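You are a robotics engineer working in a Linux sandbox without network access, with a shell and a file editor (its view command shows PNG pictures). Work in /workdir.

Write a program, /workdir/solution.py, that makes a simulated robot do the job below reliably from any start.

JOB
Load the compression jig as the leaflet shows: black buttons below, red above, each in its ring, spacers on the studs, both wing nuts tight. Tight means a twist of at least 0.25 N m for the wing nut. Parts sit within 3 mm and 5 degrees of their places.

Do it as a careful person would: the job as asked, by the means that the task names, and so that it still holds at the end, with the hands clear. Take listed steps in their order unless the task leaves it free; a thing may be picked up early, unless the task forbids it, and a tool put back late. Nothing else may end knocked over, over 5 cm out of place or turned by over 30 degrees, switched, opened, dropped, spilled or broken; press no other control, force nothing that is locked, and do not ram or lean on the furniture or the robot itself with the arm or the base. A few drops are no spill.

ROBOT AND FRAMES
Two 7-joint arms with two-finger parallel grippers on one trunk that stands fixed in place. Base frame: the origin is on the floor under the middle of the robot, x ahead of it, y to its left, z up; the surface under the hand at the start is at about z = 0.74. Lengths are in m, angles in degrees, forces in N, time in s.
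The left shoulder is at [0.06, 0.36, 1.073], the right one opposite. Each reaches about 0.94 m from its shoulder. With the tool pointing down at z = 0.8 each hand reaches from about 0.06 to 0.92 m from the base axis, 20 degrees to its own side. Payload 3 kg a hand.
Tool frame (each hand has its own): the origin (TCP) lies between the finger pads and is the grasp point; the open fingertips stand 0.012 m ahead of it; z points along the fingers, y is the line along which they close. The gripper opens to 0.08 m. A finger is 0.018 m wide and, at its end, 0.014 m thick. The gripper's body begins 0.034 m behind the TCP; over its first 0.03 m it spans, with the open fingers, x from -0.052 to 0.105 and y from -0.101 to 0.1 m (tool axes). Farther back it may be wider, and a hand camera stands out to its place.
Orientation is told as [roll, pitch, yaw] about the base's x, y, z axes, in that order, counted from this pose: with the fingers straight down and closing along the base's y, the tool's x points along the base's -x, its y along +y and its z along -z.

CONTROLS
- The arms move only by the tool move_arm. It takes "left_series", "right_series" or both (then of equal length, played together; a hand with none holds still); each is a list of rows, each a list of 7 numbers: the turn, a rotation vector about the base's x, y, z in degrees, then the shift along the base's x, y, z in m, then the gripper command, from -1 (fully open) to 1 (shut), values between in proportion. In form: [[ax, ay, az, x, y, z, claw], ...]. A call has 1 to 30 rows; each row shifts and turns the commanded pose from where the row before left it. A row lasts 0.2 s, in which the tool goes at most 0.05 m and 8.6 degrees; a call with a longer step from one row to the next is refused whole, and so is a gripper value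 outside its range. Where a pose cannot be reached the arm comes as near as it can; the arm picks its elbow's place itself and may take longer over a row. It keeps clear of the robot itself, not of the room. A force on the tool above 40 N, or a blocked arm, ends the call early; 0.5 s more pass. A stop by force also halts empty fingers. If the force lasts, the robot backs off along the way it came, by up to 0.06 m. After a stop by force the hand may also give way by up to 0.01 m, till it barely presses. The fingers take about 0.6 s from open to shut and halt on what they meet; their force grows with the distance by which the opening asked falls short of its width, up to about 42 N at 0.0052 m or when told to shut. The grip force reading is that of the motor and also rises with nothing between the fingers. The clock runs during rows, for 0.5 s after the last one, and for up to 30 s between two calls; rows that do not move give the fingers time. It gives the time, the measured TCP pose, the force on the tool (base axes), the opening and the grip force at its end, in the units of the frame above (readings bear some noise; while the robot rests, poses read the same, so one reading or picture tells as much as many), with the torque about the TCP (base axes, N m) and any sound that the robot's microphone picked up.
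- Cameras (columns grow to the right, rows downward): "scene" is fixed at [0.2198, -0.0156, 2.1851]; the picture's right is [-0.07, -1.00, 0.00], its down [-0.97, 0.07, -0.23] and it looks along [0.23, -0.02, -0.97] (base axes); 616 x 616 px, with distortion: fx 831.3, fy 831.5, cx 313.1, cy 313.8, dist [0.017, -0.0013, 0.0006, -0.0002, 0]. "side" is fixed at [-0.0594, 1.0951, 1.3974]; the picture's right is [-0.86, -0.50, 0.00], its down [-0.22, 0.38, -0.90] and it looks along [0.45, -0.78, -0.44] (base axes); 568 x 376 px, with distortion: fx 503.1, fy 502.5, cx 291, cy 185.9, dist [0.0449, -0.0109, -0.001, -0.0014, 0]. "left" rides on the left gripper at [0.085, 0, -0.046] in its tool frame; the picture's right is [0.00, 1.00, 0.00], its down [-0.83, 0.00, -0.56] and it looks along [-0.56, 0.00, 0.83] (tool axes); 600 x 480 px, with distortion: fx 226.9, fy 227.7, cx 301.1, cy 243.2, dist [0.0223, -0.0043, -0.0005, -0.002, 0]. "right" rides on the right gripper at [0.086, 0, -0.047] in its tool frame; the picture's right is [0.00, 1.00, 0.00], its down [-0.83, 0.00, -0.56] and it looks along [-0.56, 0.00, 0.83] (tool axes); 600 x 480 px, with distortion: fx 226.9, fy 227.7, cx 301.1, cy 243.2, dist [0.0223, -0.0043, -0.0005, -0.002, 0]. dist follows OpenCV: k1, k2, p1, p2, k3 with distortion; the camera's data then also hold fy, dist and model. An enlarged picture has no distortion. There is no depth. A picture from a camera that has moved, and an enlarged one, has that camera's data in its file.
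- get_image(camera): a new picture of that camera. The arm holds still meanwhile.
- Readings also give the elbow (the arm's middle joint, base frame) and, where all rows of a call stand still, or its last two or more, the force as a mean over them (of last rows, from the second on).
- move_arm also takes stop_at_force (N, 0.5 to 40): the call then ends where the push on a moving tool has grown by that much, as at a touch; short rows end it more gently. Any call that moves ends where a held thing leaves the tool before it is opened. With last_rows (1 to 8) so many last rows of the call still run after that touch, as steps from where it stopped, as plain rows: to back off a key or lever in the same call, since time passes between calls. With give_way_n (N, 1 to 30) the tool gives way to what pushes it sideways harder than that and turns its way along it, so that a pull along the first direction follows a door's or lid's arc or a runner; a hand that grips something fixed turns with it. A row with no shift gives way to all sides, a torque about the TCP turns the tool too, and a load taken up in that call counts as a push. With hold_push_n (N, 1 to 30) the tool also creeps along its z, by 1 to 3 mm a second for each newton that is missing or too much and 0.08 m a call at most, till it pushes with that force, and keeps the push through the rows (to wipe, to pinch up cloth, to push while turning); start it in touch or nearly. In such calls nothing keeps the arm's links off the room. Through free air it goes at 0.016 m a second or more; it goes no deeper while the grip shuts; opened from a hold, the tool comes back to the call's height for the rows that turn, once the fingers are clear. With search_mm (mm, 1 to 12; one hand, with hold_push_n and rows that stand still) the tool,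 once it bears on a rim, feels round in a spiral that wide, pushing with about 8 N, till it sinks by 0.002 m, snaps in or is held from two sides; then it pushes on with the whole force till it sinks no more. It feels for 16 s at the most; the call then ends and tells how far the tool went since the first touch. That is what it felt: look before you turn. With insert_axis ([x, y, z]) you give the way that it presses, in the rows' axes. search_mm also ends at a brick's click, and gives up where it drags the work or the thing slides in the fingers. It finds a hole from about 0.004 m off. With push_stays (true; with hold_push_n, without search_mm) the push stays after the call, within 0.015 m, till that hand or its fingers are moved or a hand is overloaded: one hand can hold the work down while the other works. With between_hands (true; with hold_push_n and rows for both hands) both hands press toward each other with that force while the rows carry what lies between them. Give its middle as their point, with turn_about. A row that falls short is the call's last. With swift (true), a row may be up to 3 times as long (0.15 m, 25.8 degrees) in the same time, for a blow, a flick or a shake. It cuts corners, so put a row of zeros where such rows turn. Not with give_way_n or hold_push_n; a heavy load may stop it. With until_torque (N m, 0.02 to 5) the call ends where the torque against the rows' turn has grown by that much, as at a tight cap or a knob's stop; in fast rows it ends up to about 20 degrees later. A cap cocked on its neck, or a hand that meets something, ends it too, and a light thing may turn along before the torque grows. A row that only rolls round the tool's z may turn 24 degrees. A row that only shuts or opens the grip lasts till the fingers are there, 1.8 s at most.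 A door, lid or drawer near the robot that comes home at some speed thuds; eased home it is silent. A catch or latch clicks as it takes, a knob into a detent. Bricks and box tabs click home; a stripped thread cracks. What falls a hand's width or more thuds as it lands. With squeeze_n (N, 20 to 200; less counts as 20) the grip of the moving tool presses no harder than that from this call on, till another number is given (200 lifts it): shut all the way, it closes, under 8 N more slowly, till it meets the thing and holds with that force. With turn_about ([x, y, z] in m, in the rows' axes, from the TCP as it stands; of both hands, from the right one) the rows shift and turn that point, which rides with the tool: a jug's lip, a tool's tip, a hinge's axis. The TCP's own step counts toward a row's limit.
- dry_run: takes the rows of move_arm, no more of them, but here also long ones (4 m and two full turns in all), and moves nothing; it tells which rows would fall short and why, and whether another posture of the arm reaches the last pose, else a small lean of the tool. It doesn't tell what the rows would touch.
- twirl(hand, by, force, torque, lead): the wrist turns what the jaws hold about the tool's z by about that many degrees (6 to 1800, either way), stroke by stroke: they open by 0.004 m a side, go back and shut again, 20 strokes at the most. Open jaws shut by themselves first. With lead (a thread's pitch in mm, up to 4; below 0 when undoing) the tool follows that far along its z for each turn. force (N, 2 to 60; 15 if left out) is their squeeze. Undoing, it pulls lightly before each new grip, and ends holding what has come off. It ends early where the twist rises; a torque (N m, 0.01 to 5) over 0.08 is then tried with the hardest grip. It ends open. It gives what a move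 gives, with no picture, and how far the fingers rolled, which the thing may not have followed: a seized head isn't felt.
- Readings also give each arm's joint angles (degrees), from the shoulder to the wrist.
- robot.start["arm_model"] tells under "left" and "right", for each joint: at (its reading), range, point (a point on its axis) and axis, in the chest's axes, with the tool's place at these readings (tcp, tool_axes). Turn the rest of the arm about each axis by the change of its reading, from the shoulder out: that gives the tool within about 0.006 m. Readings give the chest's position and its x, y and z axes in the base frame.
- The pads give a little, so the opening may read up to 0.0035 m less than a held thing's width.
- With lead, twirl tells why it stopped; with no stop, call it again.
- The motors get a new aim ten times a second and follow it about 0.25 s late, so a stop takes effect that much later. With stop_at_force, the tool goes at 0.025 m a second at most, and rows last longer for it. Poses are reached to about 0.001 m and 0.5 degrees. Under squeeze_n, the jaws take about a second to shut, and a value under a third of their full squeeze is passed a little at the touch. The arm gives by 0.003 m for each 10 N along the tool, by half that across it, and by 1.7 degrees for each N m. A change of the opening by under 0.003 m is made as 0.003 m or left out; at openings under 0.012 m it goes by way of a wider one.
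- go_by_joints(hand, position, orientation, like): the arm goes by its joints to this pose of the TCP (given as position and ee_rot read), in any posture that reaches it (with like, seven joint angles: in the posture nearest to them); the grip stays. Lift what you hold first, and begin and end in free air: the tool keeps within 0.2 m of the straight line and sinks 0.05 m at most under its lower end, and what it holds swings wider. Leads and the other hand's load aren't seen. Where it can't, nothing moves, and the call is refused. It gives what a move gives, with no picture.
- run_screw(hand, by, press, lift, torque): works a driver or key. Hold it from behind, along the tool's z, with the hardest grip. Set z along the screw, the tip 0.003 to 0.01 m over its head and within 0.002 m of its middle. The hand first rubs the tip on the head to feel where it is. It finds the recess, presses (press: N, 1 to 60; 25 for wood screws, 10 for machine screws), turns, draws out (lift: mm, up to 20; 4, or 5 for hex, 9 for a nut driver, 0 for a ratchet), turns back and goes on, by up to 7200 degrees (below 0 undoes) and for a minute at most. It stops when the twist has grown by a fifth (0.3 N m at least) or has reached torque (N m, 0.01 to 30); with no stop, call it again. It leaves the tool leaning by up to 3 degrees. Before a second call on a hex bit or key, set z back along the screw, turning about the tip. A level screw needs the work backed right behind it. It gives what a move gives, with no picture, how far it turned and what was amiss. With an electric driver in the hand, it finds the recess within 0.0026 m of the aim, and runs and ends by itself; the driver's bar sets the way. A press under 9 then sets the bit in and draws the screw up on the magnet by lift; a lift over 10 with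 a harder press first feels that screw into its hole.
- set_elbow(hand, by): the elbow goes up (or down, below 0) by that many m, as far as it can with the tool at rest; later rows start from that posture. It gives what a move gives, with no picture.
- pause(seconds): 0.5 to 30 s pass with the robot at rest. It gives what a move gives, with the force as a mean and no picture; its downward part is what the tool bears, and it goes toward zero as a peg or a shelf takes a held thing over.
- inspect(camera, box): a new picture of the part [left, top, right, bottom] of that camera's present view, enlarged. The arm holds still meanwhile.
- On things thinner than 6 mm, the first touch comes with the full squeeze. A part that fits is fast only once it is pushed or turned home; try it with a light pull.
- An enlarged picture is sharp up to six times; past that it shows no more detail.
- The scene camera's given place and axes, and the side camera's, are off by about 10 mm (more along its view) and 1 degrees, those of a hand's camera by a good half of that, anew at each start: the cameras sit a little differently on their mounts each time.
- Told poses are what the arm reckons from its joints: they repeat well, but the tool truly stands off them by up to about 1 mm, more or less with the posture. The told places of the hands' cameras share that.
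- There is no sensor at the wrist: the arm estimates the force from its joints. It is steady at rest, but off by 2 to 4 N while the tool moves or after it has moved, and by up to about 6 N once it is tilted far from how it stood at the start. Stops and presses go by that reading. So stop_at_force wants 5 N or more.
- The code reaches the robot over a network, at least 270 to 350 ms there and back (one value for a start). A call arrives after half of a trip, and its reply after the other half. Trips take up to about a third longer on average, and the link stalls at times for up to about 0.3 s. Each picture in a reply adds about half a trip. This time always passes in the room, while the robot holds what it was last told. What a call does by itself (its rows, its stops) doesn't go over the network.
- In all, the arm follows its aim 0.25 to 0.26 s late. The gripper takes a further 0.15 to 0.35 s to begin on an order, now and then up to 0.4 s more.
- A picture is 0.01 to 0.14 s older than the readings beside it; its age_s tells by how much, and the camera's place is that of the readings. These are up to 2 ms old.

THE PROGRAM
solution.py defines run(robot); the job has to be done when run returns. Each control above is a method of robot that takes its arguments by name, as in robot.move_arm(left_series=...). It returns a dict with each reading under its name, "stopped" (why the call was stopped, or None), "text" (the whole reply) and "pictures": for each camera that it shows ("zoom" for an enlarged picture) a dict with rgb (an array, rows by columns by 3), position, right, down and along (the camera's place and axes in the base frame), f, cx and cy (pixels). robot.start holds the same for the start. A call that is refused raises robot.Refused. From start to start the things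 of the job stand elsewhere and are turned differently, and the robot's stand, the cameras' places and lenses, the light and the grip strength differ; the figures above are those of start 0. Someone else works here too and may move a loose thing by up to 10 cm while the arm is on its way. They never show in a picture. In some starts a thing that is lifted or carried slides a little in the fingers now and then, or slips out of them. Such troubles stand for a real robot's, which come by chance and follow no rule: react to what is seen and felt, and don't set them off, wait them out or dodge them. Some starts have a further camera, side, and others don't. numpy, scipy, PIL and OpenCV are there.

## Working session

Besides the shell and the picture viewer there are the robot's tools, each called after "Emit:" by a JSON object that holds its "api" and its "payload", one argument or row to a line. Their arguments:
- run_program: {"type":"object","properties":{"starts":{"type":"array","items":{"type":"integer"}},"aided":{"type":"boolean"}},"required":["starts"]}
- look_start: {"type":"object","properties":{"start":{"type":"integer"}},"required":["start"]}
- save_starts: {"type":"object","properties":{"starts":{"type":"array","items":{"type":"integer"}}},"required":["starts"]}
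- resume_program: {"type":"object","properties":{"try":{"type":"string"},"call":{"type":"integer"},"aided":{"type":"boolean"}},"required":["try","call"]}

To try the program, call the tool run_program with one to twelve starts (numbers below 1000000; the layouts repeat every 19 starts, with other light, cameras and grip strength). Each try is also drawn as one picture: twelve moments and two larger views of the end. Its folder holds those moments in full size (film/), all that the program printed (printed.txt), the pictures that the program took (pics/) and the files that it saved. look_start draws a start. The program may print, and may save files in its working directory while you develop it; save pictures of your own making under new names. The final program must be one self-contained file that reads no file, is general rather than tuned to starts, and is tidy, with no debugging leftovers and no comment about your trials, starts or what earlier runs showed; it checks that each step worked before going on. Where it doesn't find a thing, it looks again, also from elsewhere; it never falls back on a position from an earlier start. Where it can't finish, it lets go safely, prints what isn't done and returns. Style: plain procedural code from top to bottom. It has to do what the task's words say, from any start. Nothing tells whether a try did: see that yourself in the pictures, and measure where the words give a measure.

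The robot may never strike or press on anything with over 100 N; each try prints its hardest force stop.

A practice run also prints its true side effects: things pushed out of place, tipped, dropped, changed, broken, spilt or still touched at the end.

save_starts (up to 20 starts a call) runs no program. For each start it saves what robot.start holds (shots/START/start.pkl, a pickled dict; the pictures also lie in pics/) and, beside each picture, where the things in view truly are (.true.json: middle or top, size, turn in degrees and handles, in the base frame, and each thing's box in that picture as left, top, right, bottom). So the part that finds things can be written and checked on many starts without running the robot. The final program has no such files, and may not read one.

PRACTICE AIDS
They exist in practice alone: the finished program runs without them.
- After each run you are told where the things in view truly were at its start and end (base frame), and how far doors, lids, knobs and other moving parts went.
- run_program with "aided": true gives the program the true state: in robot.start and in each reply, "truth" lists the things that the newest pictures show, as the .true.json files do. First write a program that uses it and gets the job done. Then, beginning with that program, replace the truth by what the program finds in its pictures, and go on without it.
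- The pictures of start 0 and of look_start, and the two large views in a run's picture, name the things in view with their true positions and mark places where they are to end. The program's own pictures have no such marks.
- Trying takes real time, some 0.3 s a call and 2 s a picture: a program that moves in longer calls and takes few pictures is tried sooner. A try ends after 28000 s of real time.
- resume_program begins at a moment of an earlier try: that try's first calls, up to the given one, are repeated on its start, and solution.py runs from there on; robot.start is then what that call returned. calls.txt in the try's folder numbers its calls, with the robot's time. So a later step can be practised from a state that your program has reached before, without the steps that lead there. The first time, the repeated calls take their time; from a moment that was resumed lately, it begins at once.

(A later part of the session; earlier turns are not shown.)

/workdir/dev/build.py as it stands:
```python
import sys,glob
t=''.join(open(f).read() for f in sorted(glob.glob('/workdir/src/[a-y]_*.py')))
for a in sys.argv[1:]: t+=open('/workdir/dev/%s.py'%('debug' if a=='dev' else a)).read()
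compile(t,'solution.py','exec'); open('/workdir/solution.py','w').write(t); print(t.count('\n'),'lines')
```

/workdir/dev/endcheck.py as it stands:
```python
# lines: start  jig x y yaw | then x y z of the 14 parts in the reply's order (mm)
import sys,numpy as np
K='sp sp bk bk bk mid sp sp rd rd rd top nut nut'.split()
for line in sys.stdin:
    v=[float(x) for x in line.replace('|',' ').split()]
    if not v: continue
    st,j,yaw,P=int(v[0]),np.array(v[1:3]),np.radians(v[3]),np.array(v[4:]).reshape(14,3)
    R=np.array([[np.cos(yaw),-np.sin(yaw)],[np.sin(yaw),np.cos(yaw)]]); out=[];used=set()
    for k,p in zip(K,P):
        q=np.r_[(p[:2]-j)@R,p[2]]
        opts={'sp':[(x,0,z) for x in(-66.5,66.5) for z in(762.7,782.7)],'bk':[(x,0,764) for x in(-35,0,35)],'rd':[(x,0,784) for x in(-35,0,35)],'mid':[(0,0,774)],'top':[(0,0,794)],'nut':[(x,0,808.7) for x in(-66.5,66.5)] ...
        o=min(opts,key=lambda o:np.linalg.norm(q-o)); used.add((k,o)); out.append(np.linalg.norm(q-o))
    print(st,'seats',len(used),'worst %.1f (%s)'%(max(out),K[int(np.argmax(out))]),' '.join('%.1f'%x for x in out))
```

```bash
cd /workdir && python3 dev/endcheck.py <<'E'
140 658 -129 -136| 706 -83 783 610 -176 763 684 -105 764 658 -129 764 633 -153 764 658 -130 774 705 -83 763 610 -176 783 683 -105 784 658 -129 784 633 -153 784 658 -129 794 610 -176 809 706 -83 809
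141 682 66 -65| 653 127 763 710 5 763 696 34 764 667 98 764 681 66 764 681 67 774 653 126 783 710 5 783 682 66 784 666 99 784 696 35 784 681 67 794 710 6 809 653 127 809
142 442 -285 -33| 497 -322 763 386 -248 783 414 -266 764 442 -285 764 471 -304 764 442 -286 774 386 -247 763 498 -322 783 412 -265 784 442 -285 784 471 -304 784 442 -286 794 498 -322 809 386 -248 809
143 528 13 4| 460 8 763 461 8 783 562 14 764 493 10 764 527 13 764 528 13 774 594 17 783 594 18 763 563 15 784 493 10 784 528 12 784 527 13 794 461 8 809 594 18 809
144 542 -200 58| 507 -256 763 507 -256 783 561 -170 764 542 -200 764 524 -229 764 543 -199 774 578 -143 763 578 -144 783 562 -170 784 542 -200 784 525 -228 784 543 -200 794 506 -256 809 578 -143 809
145 547 -128 40| 598 -85 763 497 -171 783 574 -105 764 548 -128 764 521 -150 764 548 -127 774 598 -85 783 496 -171 763 522 -150 784 549 -128 784 574 -106 784 547 -128 794 599 -85 809 496 -171 809
146 397 89 161| 334 110 783 460 68 763 363 101 764 397 89 764 430 77 764 397 90 774 333 111 763 460 68 783 398 89 784 431 78 784 363 101 784 397 90 794 334 111 809 460 67 809
147 606 -183 179| 540 -182 783 539 -182 763 572 -182 764 605 -183 764 640 -185 764 605 -184 774 673 -184 763 673 -184 783 641 -183 784 571 -183 784 606 -183 784 606 -183 794 673 -184 809 539 -182 809
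148 718 -1 -90| 718 -67 763 719 66 783 719 0 764 719 -36 764 719 34 764 719 0 774 719 66 763 719 -68 783 719 -1 784 719 -35 784 719 36 784 719 0 794 718 -68 809 719 66 809
149 638 -189 -80| 650 -255 763 627 -123 783 638 -189 764 644 -224 764 632 -155 764 638 -190 774 650 -256 783 627 -124 763 638 -189 784 644 -223 784 632 -155 784 638 -189 795 626 -123 809 649 -255 809
150 620 -70 -26| 680 -99 763 560 -40 783 589 -54 764 651 -86 764 620 -72 764 620 -69 774 680 -100 783 560 -41 763 588 -54 784 620 -69 784 650 -85 784 620 -70 794 680 -100 809 560 -40 809
151 553 9 -19| 616 -12 783 490 31 783 520 20 764 585 -1 764 553 10 764 552 9 774 490 30 763 616 -12 763 553 9 784 519 20 784 586 -2 784 553 9 794 616 -12 809 489 30 809
E
head -5 runs/057_start140/calls.txt | cut -c1-250; for d in runs/057_*; do echo $d $(grep -ciE "left the tool" $d/calls.txt) $(grep -ciE "thud" $d/calls.txt); done
```

```text
140 seats 14 worst 1.0 (mid) 0.4 0.9 0.9 0.0 0.4 1.0 0.9 0.9 0.4 0.0 0.4 0.0 0.9 0.4
141 seats 14 worst 1.8 (rd) 1.2 0.8 0.8 0.3 1.0 1.4 1.0 0.8 0.0 1.8 1.1 1.4 0.4 1.2
142 seats 14 worst 1.8 (sp) 1.1 0.9 1.4 0.0 0.4 1.0 1.8 0.9 1.1 0.0 0.4 1.0 0.9 0.9
143 seats 14 worst 1.7 (sp) 1.7 0.8 1.7 0.6 1.0 0.0 0.8 0.6 0.4 0.6 1.0 1.0 0.8 0.6
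144 seats 14 worst 2.3 (rd) 0.6 0.6 0.6 0.0 0.9 1.4 1.0 0.9 1.5 0.0 2.3 1.0 0.9 1.0
145 seats 14 worst 2.0 (rd) 0.4 1.0 0.5 1.0 1.0 1.4 0.4 0.4 1.9 2.0 0.5 0.0 1.1 0.4
146 seats 14 worst 1.2 (sp) 0.7 0.7 1.1 0.0 0.6 1.0 1.2 0.7 1.0 1.0 1.1 1.0 0.5 0.5
147 seats 14 worst 1.7 (bk) 0.6 0.6 1.1 1.0 1.7 1.4 0.6 0.6 0.6 0.6 0.0 0.0 0.6 0.6
148 seats 14 worst 2.2 (rd) 0.6 1.2 1.4 1.0 1.0 1.4 1.2 1.2 1.0 1.4 2.2 1.4 0.6 1.2
149 seats 14 worst 1.6 (sp) 0.7 0.8 0.0 0.5 0.5 1.0 1.6 0.8 0.0 0.5 0.5 1.0 0.7 0.8
150 seats 14 worst 2.0 (bk) 0.4 0.9 0.8 0.8 2.0 1.0 0.9 0.4 0.9 1.0 1.5 0.0 0.9 0.9
151 seats 14 worst 1.8 (bk) 0.7 0.5 0.4 1.8 1.0 1.0 0.7 0.7 0.0 1.0 0.4 0.0 0.7 1.3
1 3.3 s move_arm
2 4.9 s move_arm
3 5.2 s get_image
4 7.8 s move_arm
5 8.1 s get_image
runs/057_start140 0 0
runs/057_start141 0 0
runs/057_start142 0 0
runs/057_start143 0 0
runs/057_start144 0 0
runs/057_start145 0 0
runs/057_start146 0 0
runs/057_start147 0 0
runs/057_start148 0 0
runs/057_start149 0 0
runs/057_start150 0 0
runs/057_start151 0 0
```

View /workdir/runs/057_start150/film.png

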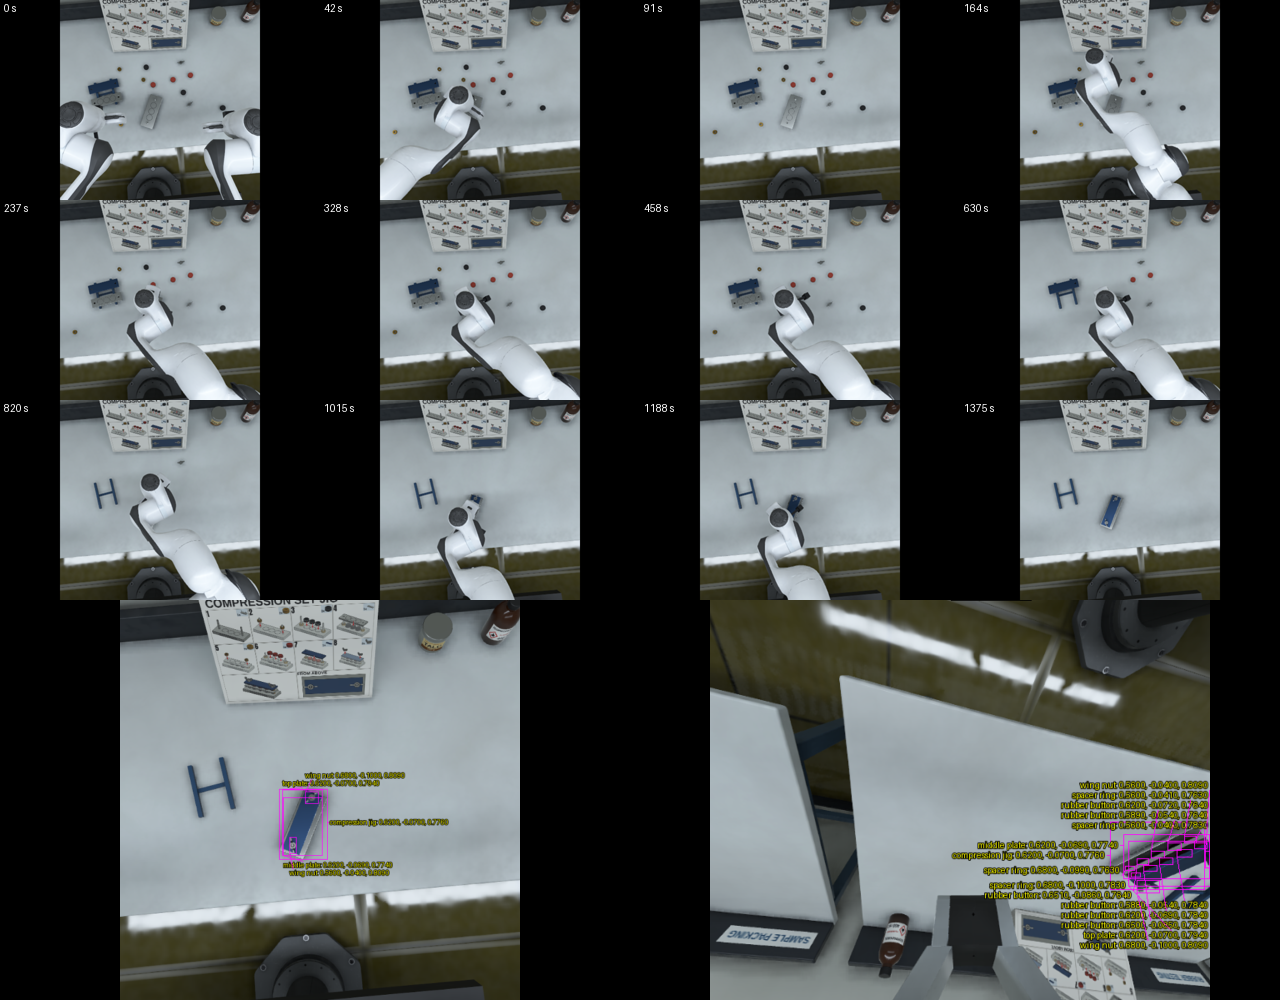

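Emit:
{"api": "run_program", "payload": {
  "starts": [152,153,154,155,156,157,158]
}}

```text
start 152: the program ran to its end; ended at 1112 s after 544 calls; force stops 0; side effects: none; picture: runs/058_start152/film.png
truly, at the start (base frame, m): compression jig middle [0.568, 0.0, 0.776], turned -90.0 degrees; spacer ring middle [0.652, 0.491, 0.745], turned -90.0 degrees; spacer ring middle [0.471, 0.454, 0.745], turned 112.0 degrees; rubber button middle [0.476, -0.139, 0.746], turned 69.0 degrees; rubber button middle [0.443, 0.035, 0.746], turned 162.0 degrees; rubber button middle [0.564, -0.408, 0.746], turned -111.0 degrees; middle plate middle [0.554, 0.252, 0.758], turned -108.0 degrees; spacer ring middle [0.436, 0.317, 0.745], turned -177.0 degrees; spacer ring middle [0.698, 0.102, 0.745], turned -150.0 degrees; rubber button middle [0.705, 0.053, 0.746], turned 174.0 degrees; rubber button middle [0.624, -0.404, 0.746], turned 157.0 degrees; rubber button middle [0.653, -0.019, 0.746], turned 79.0 degrees; top plate middle [0.63, 0.228, 0.758], turned -108.0 degrees; wing nut middle [0.481, -0.205, 0.75], turned -50.0 degrees; wing nut middle [0.655, -0.102, 0.75], turned 50.0 degrees; plate rest middle [0.592, 0.24, 0.747], turned -108.0 degrees
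truly, at the end (base frame, m): compression jig middle [0.568, 0.0, 0.776], turned -91.0 degrees; spacer ring middle [0.569, 0.068, 0.783], turned -136.0 degrees; spacer ring middle [0.567, -0.066, 0.783], turned 47.0 degrees; rubber button middle [0.568, -0.035, 0.764], turned 83.0 degrees; rubber button middle [0.568, 0.0, 0.764], turned 176.0 degrees; rubber button middle [0.568, 0.035, 0.764], turned -52.0 degrees; middle plate middle [0.567, 0.001, 0.774], turned -91.0 degrees; spacer ring middle [0.57, 0.067, 0.763], turned 166.0 degrees; spacer ring middle [0.567, -0.066, 0.763], turned -166.0 degrees; rubber button middle [0.567, -0.035, 0.784], turned 128.0 degrees; rubber button middle [0.568, 0.035, 0.784], turned -159.0 degrees; rubber button middle [0.569, 0.001, 0.784], turned 4.0 degrees; top plate middle [0.568, 0.0, 0.794], turned -91.0 degrees; wing nut middle [0.569, 0.067, 0.809], turned 95.0 degrees; wing nut middle [0.566, -0.067, 0.809], turned -87.0 degrees
The jig is loaded and both wing nuts are tight.

start 153: the program ran to its end; ended at 1109 s after 534 calls; force stops 0; side effects: none; picture: runs/058_start153/film.png
truly, at the start (base frame, m): compression jig middle [0.642, 0.038, 0.776], turned -1.0 degrees; spacer ring middle [0.768, 0.348, 0.745], turned 55.0 degrees; spacer ring middle [0.685, 0.293, 0.745], turned -141.0 degrees; rubber button middle [0.735, -0.187, 0.746], turned 22.0 degrees; rubber button middle [0.712, -0.131, 0.746], turned 56.0 degrees; rubber button middle [0.724, -0.464, 0.746], turned -52.0 degrees; middle plate middle [0.768, 0.211, 0.758], turned -106.0 degrees; spacer ring middle [0.878, 0.436, 0.745], turned 120.0 degrees; spacer ring middle [0.612, 0.355, 0.745], turned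 -124.0 degrees; rubber button middle [0.64, -0.278, 0.746], turned -111.0 degrees; rubber button middle [0.768, -0.097, 0.746], turned -54.0 degrees; rubber button middle [0.859, 0.055, 0.746], turned -73.0 degrees; top plate middle [0.844, 0.189, 0.758], turned -106.0 degrees; wing nut middle [0.84, -0.333, 0.75], turned 64.0 degrees; wing nut middle [0.834, -0.106, 0.75], turned -15.0 degrees; plate rest middle [0.806, 0.2, 0.747], turned -106.0 degrees
truly, at the end (base frame, m): compression jig middle [0.639, 0.033, 0.776], turned -5.0 degrees; spacer ring middle [0.705, 0.027, 0.763], turned 37.0 degrees; spacer ring middle [0.573, 0.04, 0.763], turned -179.0 degrees; rubber button middle [0.605, 0.037, 0.764], turned -44.0 degrees; rubber button middle [0.64, 0.034, 0.764], turned -24.0 degrees; rubber button middle [0.674, 0.031, 0.764], turned -89.0 degrees; middle plate middle [0.64, 0.033, 0.774], turned -5.0 degrees; spacer ring middle [0.706, 0.027, 0.783], turned 69.0 degrees; spacer ring middle [0.573, 0.04, 0.783], turned -111.0 degrees; rubber button middle [0.675, 0.031, 0.784], turned -144.0 degrees; rubber button middle [0.64, 0.035, 0.784], turned -30.0 degrees; rubber button middle [0.604, 0.038, 0.784], turned -135.0 degrees; top plate middle [0.638, 0.033, 0.794], turned -4.0 degrees; wing nut middle [0.706, 0.027, 0.809], turned 148.0 degrees; wing nut middle [0.572, 0.039, 0.809], turned -86.0 degrees
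The jig is loaded and both wing nuts are tight.

start 154: the program ran to its end; ended at 1123 s after 563 calls; force stops 0; side effects: none; picture: runs/058_start154/film.png
truly, at the start (base frame, m): compression jig middle [0.6, 0.024, 0.776], turned 179.0 degrees; spacer ring middle [0.619, 0.257, 0.745], turned 99.0 degrees; spacer ring middle [0.741, 0.394, 0.745], turned 64.0 degrees; rubber button middle [0.701, -0.394, 0.746], turned -57.0 degrees; rubber button middle [0.509, -0.088, 0.746], turned 81.0 degrees; rubber button middle [0.777, 0.023, 0.746], turned -170.0 degrees; middle plate middle [0.719, 0.207, 0.758], turned -94.0 degrees; spacer ring middle [0.883, 0.13, 0.745], turned 17.0 degrees; spacer ring middle [0.659, 0.34, 0.745], turned 154.0 degrees; rubber button middle [0.623, 0.176, 0.746], turned -143.0 degrees; rubber button middle [0.592, -0.085, 0.746], turned -84.0 degrees; rubber button middle [0.533, -0.379, 0.746], turned 23.0 degrees; top plate middle [0.799, 0.201, 0.758], turned -94.0 degrees; wing nut middle [0.733, -0.123, 0.75], turned -170.0 degrees; wing nut middle [0.84, -0.225, 0.75], turned -159.0 degrees; plate rest middle [0.759, 0.204, 0.747], turned -94.0 degrees
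truly, at the end (base frame, m): compression jig middle [0.597, 0.02, 0.776], turned 176.0 degrees; spacer ring middle [0.663, 0.014, 0.763], turned 78.0 degrees; spacer ring middle [0.531, 0.026, 0.783], turned 32.0 degrees; rubber button middle [0.562, 0.022, 0.764], turned -76.0 degrees; rubber button middle [0.597, 0.02, 0.764], turned -58.0 degrees; rubber button middle [0.632, 0.017, 0.764], turned -144.0 degrees; middle plate middle [0.598, 0.02, 0.774], turned -5.0 degrees; spacer ring middle [0.663, 0.014, 0.783], turned 60.0 degrees; spacer ring middle [0.531, 0.025, 0.763], turned 119.0 degrees; rubber button middle [0.632, 0.017, 0.784], turned 152.0 degrees; rubber button middle [0.597, 0.02, 0.784], turned -119.0 degrees; rubber button middle [0.562, 0.022, 0.784], turned 18.0 degrees; top plate middle [0.597, 0.02, 0.794], turned -4.0 degrees; wing nut middle [0.664, 0.015, 0.809], turned 129.0 degrees; wing nut middle [0.53, 0.025, 0.809], turned 10.0 degrees
The jig is loaded and both wing nuts are tight.

start 155: the program ran to its end; ended at 1069 s after 512 calls; force stops 0; side effects: none; picture: runs/058_start155/film.png
truly, at the start (base frame, m): compression jig middle [0.505, -0.008, 0.776], turned 10.0 degrees; spacer ring middle [0.688, 0.057, 0.745], turned 95.0 degrees; spacer ring middle [0.652, 0.431, 0.745], turned -94.0 degrees; rubber button middle [0.485, 0.087, 0.746], turned -164.0 degrees; rubber button middle [0.538, -0.341, 0.746], turned 172.0 degrees; rubber button middle [0.376, -0.159, 0.746], turned -152.0 degrees; middle plate middle [0.548, 0.183, 0.758], turned -89.0 degrees; spacer ring middle [0.396, 0.386, 0.745], turned -49.0 degrees; spacer ring middle [0.492, 0.349, 0.745], turned -35.0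 degrees; rubber button middle [0.607, -0.163, 0.746], turned -5.0 degrees; rubber button middle [0.602, -0.385, 0.746], turned -102.0 degrees; rubber button middle [0.519, -0.487, 0.746], turned 159.0 degrees; top plate middle [0.628, 0.185, 0.758], turned -89.0 degrees; wing nut middle [0.671, -0.176, 0.75], turned 0.0 degrees; wing nut middle [0.496, -0.171, 0.75], turned -128.0 degrees; leaflet middle [0.88, -0.162, 0.873], turned -99.0 degrees
truly, at the end (base frame, m): compression jig middle [0.503, -0.011, 0.776], turned 8.0 degrees; spacer ring middle [0.436, -0.02, 0.763], turned 102.0 degrees; spacer ring middle [0.569, -0.001, 0.783], turned 156.0 degrees; rubber button middle [0.502, -0.01, 0.764], turned -142.0 degrees; rubber button middle [0.538, -0.006, 0.764], turned 165.0 degrees; rubber button middle [0.468, -0.016, 0.764], turned 171.0 degrees; middle plate middle [0.502, -0.012, 0.774], turned -172.0 degrees; spacer ring middle [0.569, -0.001, 0.763], turned -175.0 degrees; spacer ring middle [0.437, -0.02, 0.783], turned -80.0 degrees; rubber button middle [0.504, -0.01, 0.784], turned -102.0 degrees; rubber button middle [0.469, -0.016, 0.784], turned -123.0 degrees; rubber button middle [0.538, -0.006, 0.784], turned 137.0 degrees; top plate middle [0.504, -0.011, 0.795], turned -172.0 degrees; wing nut middle [0.569, -0.001, 0.809], turned -74.0 degrees; wing nut middle [0.436, -0.02, 0.809], turned 147.0 degrees
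The jig is loaded and both wing nuts are tight.

start 156: the program ran to its end; ended at 1066 s after 514 calls; force stops 0; side effects: none; picture: runs/058_start156/film.png
truly, at the start (base frame, m): compression jig middle [0.518, 0.0, 0.776], turned -90.0 degrees; spacer ring middle [0.603, 0.417, 0.745], turned -44.0 degrees; spacer ring middle [0.65, 0.332, 0.745], turned 156.0 degrees; rubber button middle [0.588, -0.215, 0.746], turned -1.0 degrees; rubber button middle [0.397, -0.364, 0.746], turned -14.0 degrees; rubber button middle [0.658, 0.011, 0.746], turned -37.0 degrees; middle plate middle [0.466, 0.279, 0.758], turned -114.0 degrees; spacer ring middle [0.653, 0.404, 0.745], turned -12.0 degrees; spacer ring middle [0.411, 0.027, 0.745], turned 107.0 degrees; rubber button middle [0.45, -0.104, 0.746], turned -104.0 degrees; rubber button middle [0.584, -0.378, 0.746], turned -173.0 degrees; rubber button middle [0.404, -0.299, 0.746], turned 51.0 degrees; top plate middle [0.539, 0.247, 0.758], turned -114.0 degrees; wing nut middle [0.628, -0.271, 0.75], turned -62.0 degrees; wing nut middle [0.385, -0.048, 0.75], turned 88.0 degrees; plate rest middle [0.502, 0.263, 0.747], turned -114.0 degrees
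truly, at the end (base frame, m): compression jig middle [0.512, -0.002, 0.776], turned -90.0 degrees; spacer ring middle [0.513, 0.065, 0.783], turned -76.0 degrees; spacer ring middle [0.512, 0.065, 0.763], turned 110.0 degrees; rubber button middle [0.512, -0.037, 0.764], turned -1.0 degrees; rubber button middle [0.513, 0.033, 0.764], turned 34.0 degrees; rubber button middle [0.512, -0.002, 0.764], turned -97.0 degrees; middle plate middle [0.512, -0.002, 0.774], turned -91.0 degrees; spacer ring middle [0.511, -0.069, 0.783], turned -76.0 degrees; spacer ring middle [0.511, -0.069, 0.763], turned 121.0 degrees; rubber button middle [0.513, -0.002, 0.784], turned -75.0 degrees; rubber button middle [0.512, 0.034, 0.784], turned -131.0 degrees; rubber button middle [0.512, -0.037, 0.784], turned 66.0 degrees; top plate middle [0.512, -0.002, 0.794], turned -90.0 degrees; wing nut middle [0.512, 0.065, 0.809], turned 168.0 degrees; wing nut middle [0.511, -0.069, 0.809], turned 140.0 degrees
The jig is loaded and both wing nuts are tight.

start 157: the program ran to its end; ended at 1037 s after 517 calls; force stops 0; side effects: none; picture: runs/058_start157/film.png
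truly, at the start (base frame, m): compression jig middle [0.567, 0.012, 0.776], turned -85.0 degrees; spacer ring middle [0.573, 0.381, 0.745], turned 123.0 degrees; spacer ring middle [0.658, 0.051, 0.745], turned 43.0 degrees; rubber button middle [0.675, -0.017, 0.746], turned 15.0 degrees; rubber button middle [0.72, -0.267, 0.746], turned -166.0 degrees; rubber button middle [0.681, -0.143, 0.746], turned -29.0 degrees; middle plate middle [0.708, 0.232, 0.758], turned -105.0 degrees; spacer ring middle [0.787, 0.346, 0.745], turned -51.0 degrees; spacer ring middle [0.579, 0.331, 0.745], turned -43.0 degrees; rubber button middle [0.731, 0.014, 0.746], turned -114.0 degrees; rubber button middle [0.739, -0.199, 0.746], turned -104.0 degrees; rubber button middle [0.659, -0.228, 0.746], turned -133.0 degrees; top plate middle [0.786, 0.211, 0.758], turned -105.0 degrees; wing nut middle [0.848, -0.131, 0.75], turned -153.0 degrees; wing nut middle [0.477, -0.161, 0.75], turned 51.0 degrees; plate rest middle [0.747, 0.221, 0.747], turned -105.0 degrees
truly, at the end (base frame, m): compression jig middle [0.567, 0.011, 0.776], turned -83.0 degrees; spacer ring middle [0.575, -0.055, 0.783], turned 85.0 degrees; spacer ring middle [0.576, -0.055, 0.763], turned 20.0 degrees; rubber button middle [0.567, 0.012, 0.764], turned 52.0 degrees; rubber button middle [0.563, 0.046, 0.764], turned -174.0 degrees; rubber button middle [0.572, -0.023, 0.764], turned -37.0 degrees; middle plate middle [0.567, 0.012, 0.774], turned -83.0 degrees; spacer ring middle [0.56, 0.077, 0.783], turned -71.0 degrees; spacer ring middle [0.56, 0.077, 0.763], turned -66.0 degrees; rubber button middle [0.567, 0.011, 0.784], turned -122.0 degrees; rubber button middle [0.563, 0.046,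 0.784], turned -67.0 degrees; rubber button middle [0.572, -0.023, 0.784], turned -94.0 degrees; top plate middle [0.568, 0.011, 0.794], turned -83.0 degrees; wing nut middle [0.559, 0.078, 0.809], turned -133.0 degrees; wing nut middle [0.575, -0.055, 0.809], turned 178.0 degrees
The jig is loaded and both wing nuts are tight.

start 158: the program ran to its end; ended at 742 s after 370 calls; force stops 0; side effects: none; picture: runs/058_start158/film.png
truly, at the start (base frame, m): compression jig middle [0.547, -0.058, 0.776], turned -77.0 degrees; spacer ring middle [0.726, 0.055, 0.745], turned 59.0 degrees; spacer ring middle [0.464, 0.054, 0.745], turned -180.0 degrees; rubber button middle [0.633, -0.167, 0.746], turned 6.0 degrees; rubber button middle [0.624, -0.355, 0.746], turned -89.0 degrees; rubber button middle [0.354, -0.198, 0.746], turned -15.0 degrees; middle plate middle [0.552, 0.173, 0.758], turned -91.0 degrees; spacer ring middle [0.434, 0.261, 0.745], turned 40.0 degrees; spacer ring middle [0.759, 0.216, 0.745], turned 26.0 degrees; rubber button middle [0.444, -0.352, 0.746], turned -73.0 degrees; rubber button middle [0.481, -0.262, 0.746], turned -82.0 degrees; rubber button middle [0.577, -0.392, 0.746], turned 180.0 degrees; top plate middle [0.632, 0.172, 0.758], turned -91.0 degrees; wing nut middle [0.57, -0.331, 0.75], turned -137.0 degrees; wing nut middle [0.583, -0.249, 0.75], turned 91.0 degrees; plate rest middle [0.592, 0.172, 0.747], turned -91.0 degrees
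truly, at the end (base frame, m): compression jig middle [0.547, -0.058, 0.776], turned -77.0 degrees; spacer ring middle [0.532, 0.007, 0.763], turned 72.0 degrees; spacer ring middle [0.563, -0.123, 0.763], turned 178.0 degrees; rubber button middle [0.546, -0.057, 0.764], turned -24.0 degrees; rubber button middle [0.539, -0.025, 0.764], turned 14.0 degrees; rubber button middle [0.556, -0.092, 0.764], turned 13.0 degrees; middle plate middle [0.547, -0.057, 0.774], turned -76.0 degrees; spacer ring middle [0.532, 0.007, 0.783], turned 24.0 degrees; spacer ring middle [0.563, -0.123, 0.783], turned -5.0 degrees; rubber button middle [0.555, -0.092, 0.785], turned -42.0 degrees; rubber button middle [0.546, -0.059, 0.785], turned -53.0 degrees; rubber button middle [0.46, -0.061, 0.746], turned -18.0 degrees; top plate middle [0.632, 0.172, 0.758], turned -91.0 degrees; wing nut middle [0.57, -0.331, 0.75], turned -137.0 degrees; wing nut middle [0.583, -0.249, 0.75], turned 91.0 degrees
Not done: a part (red) cannot be taken. Parts not in place: red, top, nut, nut. The wing nuts are not tight.
```

View /workdir/runs/058_start158/film.png

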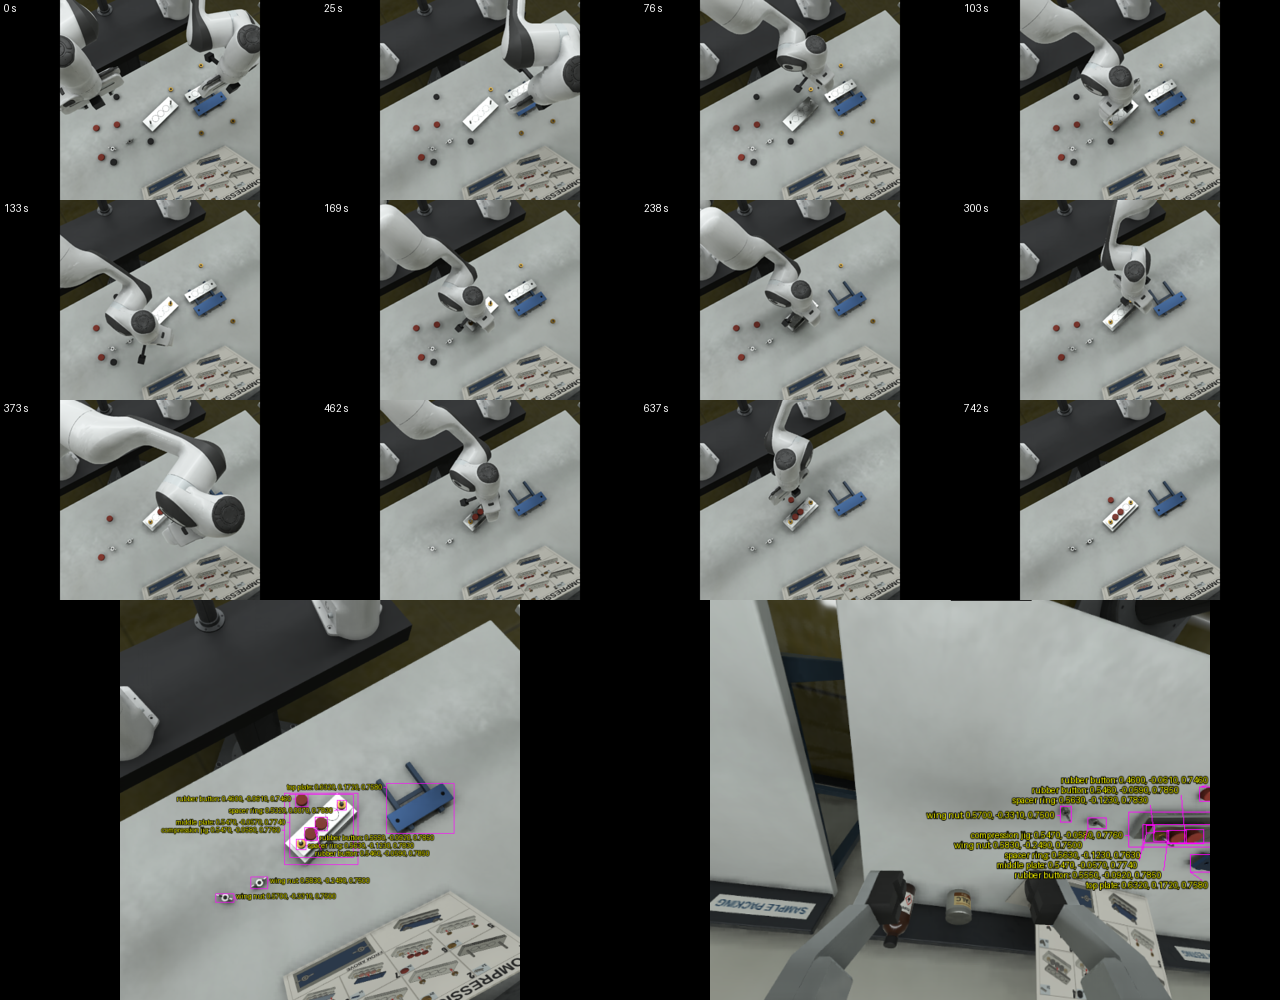

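```bash
cd /workdir && awk '$1>205' runs/058_start158/calls.txt | awk '{printf "%s:%s:%s ", $1,$2,substr($4,1,4)} END{print ""}'; ls runs/058_start158/pics | grep png | tail -50 | tr '\n' ' '
```

```text
206:406.9:insp 207:409.1:move 208:410.7:move 209:411.1:insp 210:413.2:move 211:414.9:move 212:416.3:move 213:420.0:move 214:420.4:insp 215:423.8:move 216:424.1:insp 217:426.4:move 218:428.4:move 219:430.1:move 220:433.8:move 221:434.1:insp 222:434.8:insp 223:437.1:move 224:438.9:move 225:439.4:insp 226:441.4:move 227:443.1:move 228:444.5:move 229:447.8:move 230:448.3:insp 231:451.1:move 232:451.4:insp 233:455.3:move 234:455.6:insp 235:461.7:move 236:462.1:insp 237:465.5:move 238:467.6:move 239:469.2:move 240:471.9:move 241:473.4:move 242:475.0:move 243:476.5:move 244:479.0:move 245:479.4:insp 246:481.7:move 247:483.7:move 248:485.3:move 249:489.4:move 250:489.7:insp 251:490.4:insp 252:493.8:move 253:495.3:move 254:497.0:move 255:498.5:move 256:504.1:move 257:504.4:insp 258:506.8:move 259:508.9:move 260:510.7:move 261:514.3:move 262:514.7:insp 263:515.3:insp 264:518.9:move 265:520.4:move 266:522.1:move 267:523.6:move 268:529.6:move 269:529.9:insp 270:532.3:move 271:534.4:move 272:536.2:move 273:540.3:move 274:540.6:insp 275:541.2:insp 276:544.7:move 277:546.3:move 278:548.0:move 279:549.4:move 280:554.6:move 281:554.9:insp 282:557.3:move 283:559.4:move 284:561.0:move 285:565.1:move 286:565.5:insp 287:566.1:insp 288:569.6:move 289:571.1:move 290:572.7:move 291:574.2:move 292:579.3:move 293:579.8:insp 294:582.6:move 295:584.6:move 296:586.3:move 297:589.6:move 298:589.9:insp 299:590.5:insp 300:594.0:move 301:595.6:move 302:597.2:move 303:598.6:move 304:601.6:move 305:601.9:insp 306:604.7:move 307:606.8:move 308:608.4:move 309:612.5:move 310:612.9:insp 311:613.5:insp 312:617.0:move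 313:618.6:move 314:620.2:move 315:621.6:move 316:627.2:move 317:627.5:insp 318:632.4:move 319:637.2:move 320:637.5:insp 321:639.7:move 322:641.8:move 323:643.4:move 324:647.5:move 325:647.9:insp 326:648.5:insp 327:652.1:move 328:653.8:move 329:655.4:move 330:656.8:move 331:662.3:move 332:666.5:move 333:666.9:insp 334:669.1:move 335:671.1:move 336:672.8:move 337:676.7:move 338:677.1:insp 339:677.7:insp 340:681.2:move 341:682.7:move 342:684.4:move 343:685.9:move 344:691.8:move 345:692.2:insp 346:695.5:move 347:697.6:move 348:699.2:move 349:702.9:move 350:703.3:insp 351:704.0:insp 352:707.4:move 353:708.9:move 354:710.5:move 355:712.0:move 356:714.9:move 357:715.3:insp 358:718.1:move 359:720.2:move 360:721.7:move 361:725.4:move 362:725.7:insp 363:726.3:insp 364:730.0:move 365:731.5:move 366:733.1:move 367:734.6:move 368:736.1:move 369:737.5:move 370:741.8:move 
221_right.png 223_right.png 226_right.png 229_left.png 231_left.png 233_left.png 237_zoom.png 242_zoom.png 243_zoom.png 246_zoom.png 252_zoom.png 254_zoom.png 259_zoom.png 260_zoom.png 264_zoom.png 269_zoom.png 271_zoom.png 273_zoom.png 276_zoom.png 285_zoom.png 291_zoom.png 292_zoom.png 298_zoom.png 303_zoom.png 304_zoom.png 311_zoom.png 316_zoom.png 317_zoom.png 324_zoom.png 329_zoom.png 330_zoom.png 337_zoom.png 342_zoom.png 343_zoom.png 349_zoom.png 355_zoom.png 356_zoom.png 362_zoom.png 366_zoom.png 371_zoom.png 372_zoom.png 379_zoom.png 385_zoom.png 386_zoom.png 392_zoom.png 397_zoom.png 398_zoom.png 405_zoom.png 410_zoom.png 411_zoom.png 
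```

```bash
cd /workdir && python3 - <<'E'
import cv2,numpy as np
d='runs/058_start158/pics/'
ns=[259,260,264,269,276,285,291,292,303,304,410,411]
ims=[cv2.resize(cv2.imread(d+'%d_zoom.png'%n),(450,360)) for n in ns]
for im,n in zip(ims,ns): cv2.putText(im,str(n),(5,20),0,0.7,(0,255,255),2)
cv2.imwrite('dev/o_158.png',np.vstack([np.hstack(ims[i:i+4]) for i in (0,4,8)]))
E
python3 dev/build.py dev
```

```text
1780 lines
```

View /workdir/dev/o_158.png

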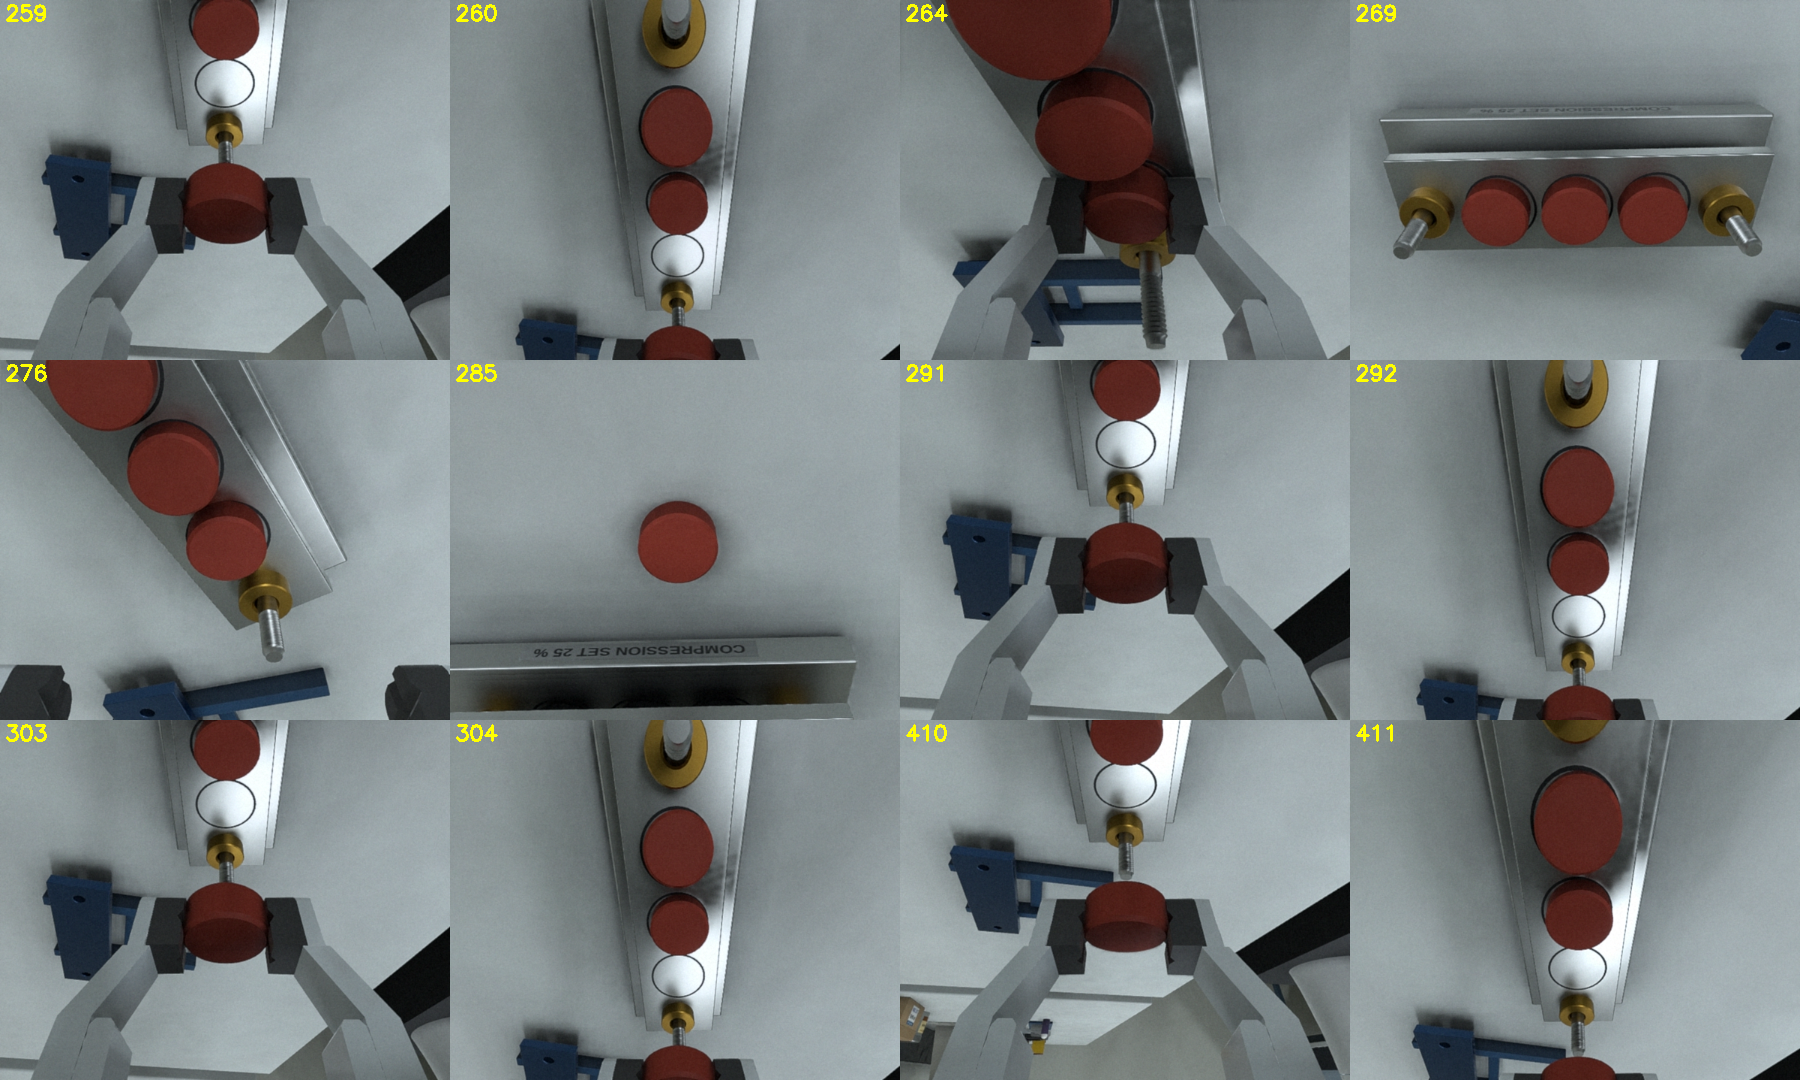

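Emit:
{"api": "run_program", "payload": {
  "starts": [158],
  "aided": true
}}

```text
start 158: the program ran to its end; ended at 2804 s after 1333 calls; force stops 0; side effects: none; picture: runs/059_start158/film.png
truly, at the start (base frame, m): compression jig middle [0.547, -0.058, 0.776], turned -77.0 degrees; spacer ring middle [0.726, 0.055, 0.745], turned 59.0 degrees; spacer ring middle [0.464, 0.054, 0.745], turned -180.0 degrees; rubber button middle [0.633, -0.167, 0.746], turned 6.0 degrees; rubber button middle [0.624, -0.355, 0.746], turned -89.0 degrees; rubber button middle [0.354, -0.198, 0.746], turned -15.0 degrees; middle plate middle [0.552, 0.173, 0.758], turned -91.0 degrees; spacer ring middle [0.434, 0.261, 0.745], turned 40.0 degrees; spacer ring middle [0.759, 0.216, 0.745], turned 26.0 degrees; rubber button middle [0.444, -0.352, 0.746], turned -73.0 degrees; rubber button middle [0.481, -0.262, 0.746], turned -82.0 degrees; rubber button middle [0.577, -0.392, 0.746], turned 180.0 degrees; top plate middle [0.632, 0.172, 0.758], turned -91.0 degrees; wing nut middle [0.57, -0.331, 0.75], turned -137.0 degrees; wing nut middle [0.583, -0.249, 0.75], turned 91.0 degrees; plate rest middle [0.592, 0.172, 0.747], turned -91.0 degrees
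truly, at the end (base frame, m): compression jig middle [0.552, -0.059, 0.776], turned -83.0 degrees; spacer ring middle [0.544, 0.008, 0.763], turned 67.0 degrees; spacer ring middle [0.561, -0.125, 0.763], turned 173.0 degrees; rubber button middle [0.553, -0.059, 0.764], turned 93.0 degrees; rubber button middle [0.548, -0.024, 0.764], turned 38.0 degrees; rubber button middle [0.557, -0.094, 0.764], turned 8.0 degrees; middle plate middle [0.553, -0.059, 0.774], turned -83.0 degrees; spacer ring middle [0.544, 0.008, 0.783], turned 32.0 degrees; spacer ring middle [0.561, -0.125, 0.783], turned 25.0 degrees; rubber button middle [0.552, -0.059, 0.784], turned 7.0 degrees; rubber button middle [0.557, -0.095, 0.784], turned -22.0 degrees; rubber button middle [0.547, -0.024, 0.784], turned -97.0 degrees; top plate middle [0.553, -0.059, 0.794], turned -83.0 degrees; wing nut middle [0.543, 0.008, 0.809], turned -9.0 degrees; wing nut middle [0.561, -0.125, 0.809], turned -119.0 degrees
The jig is loaded and both wing nuts are tight.
```

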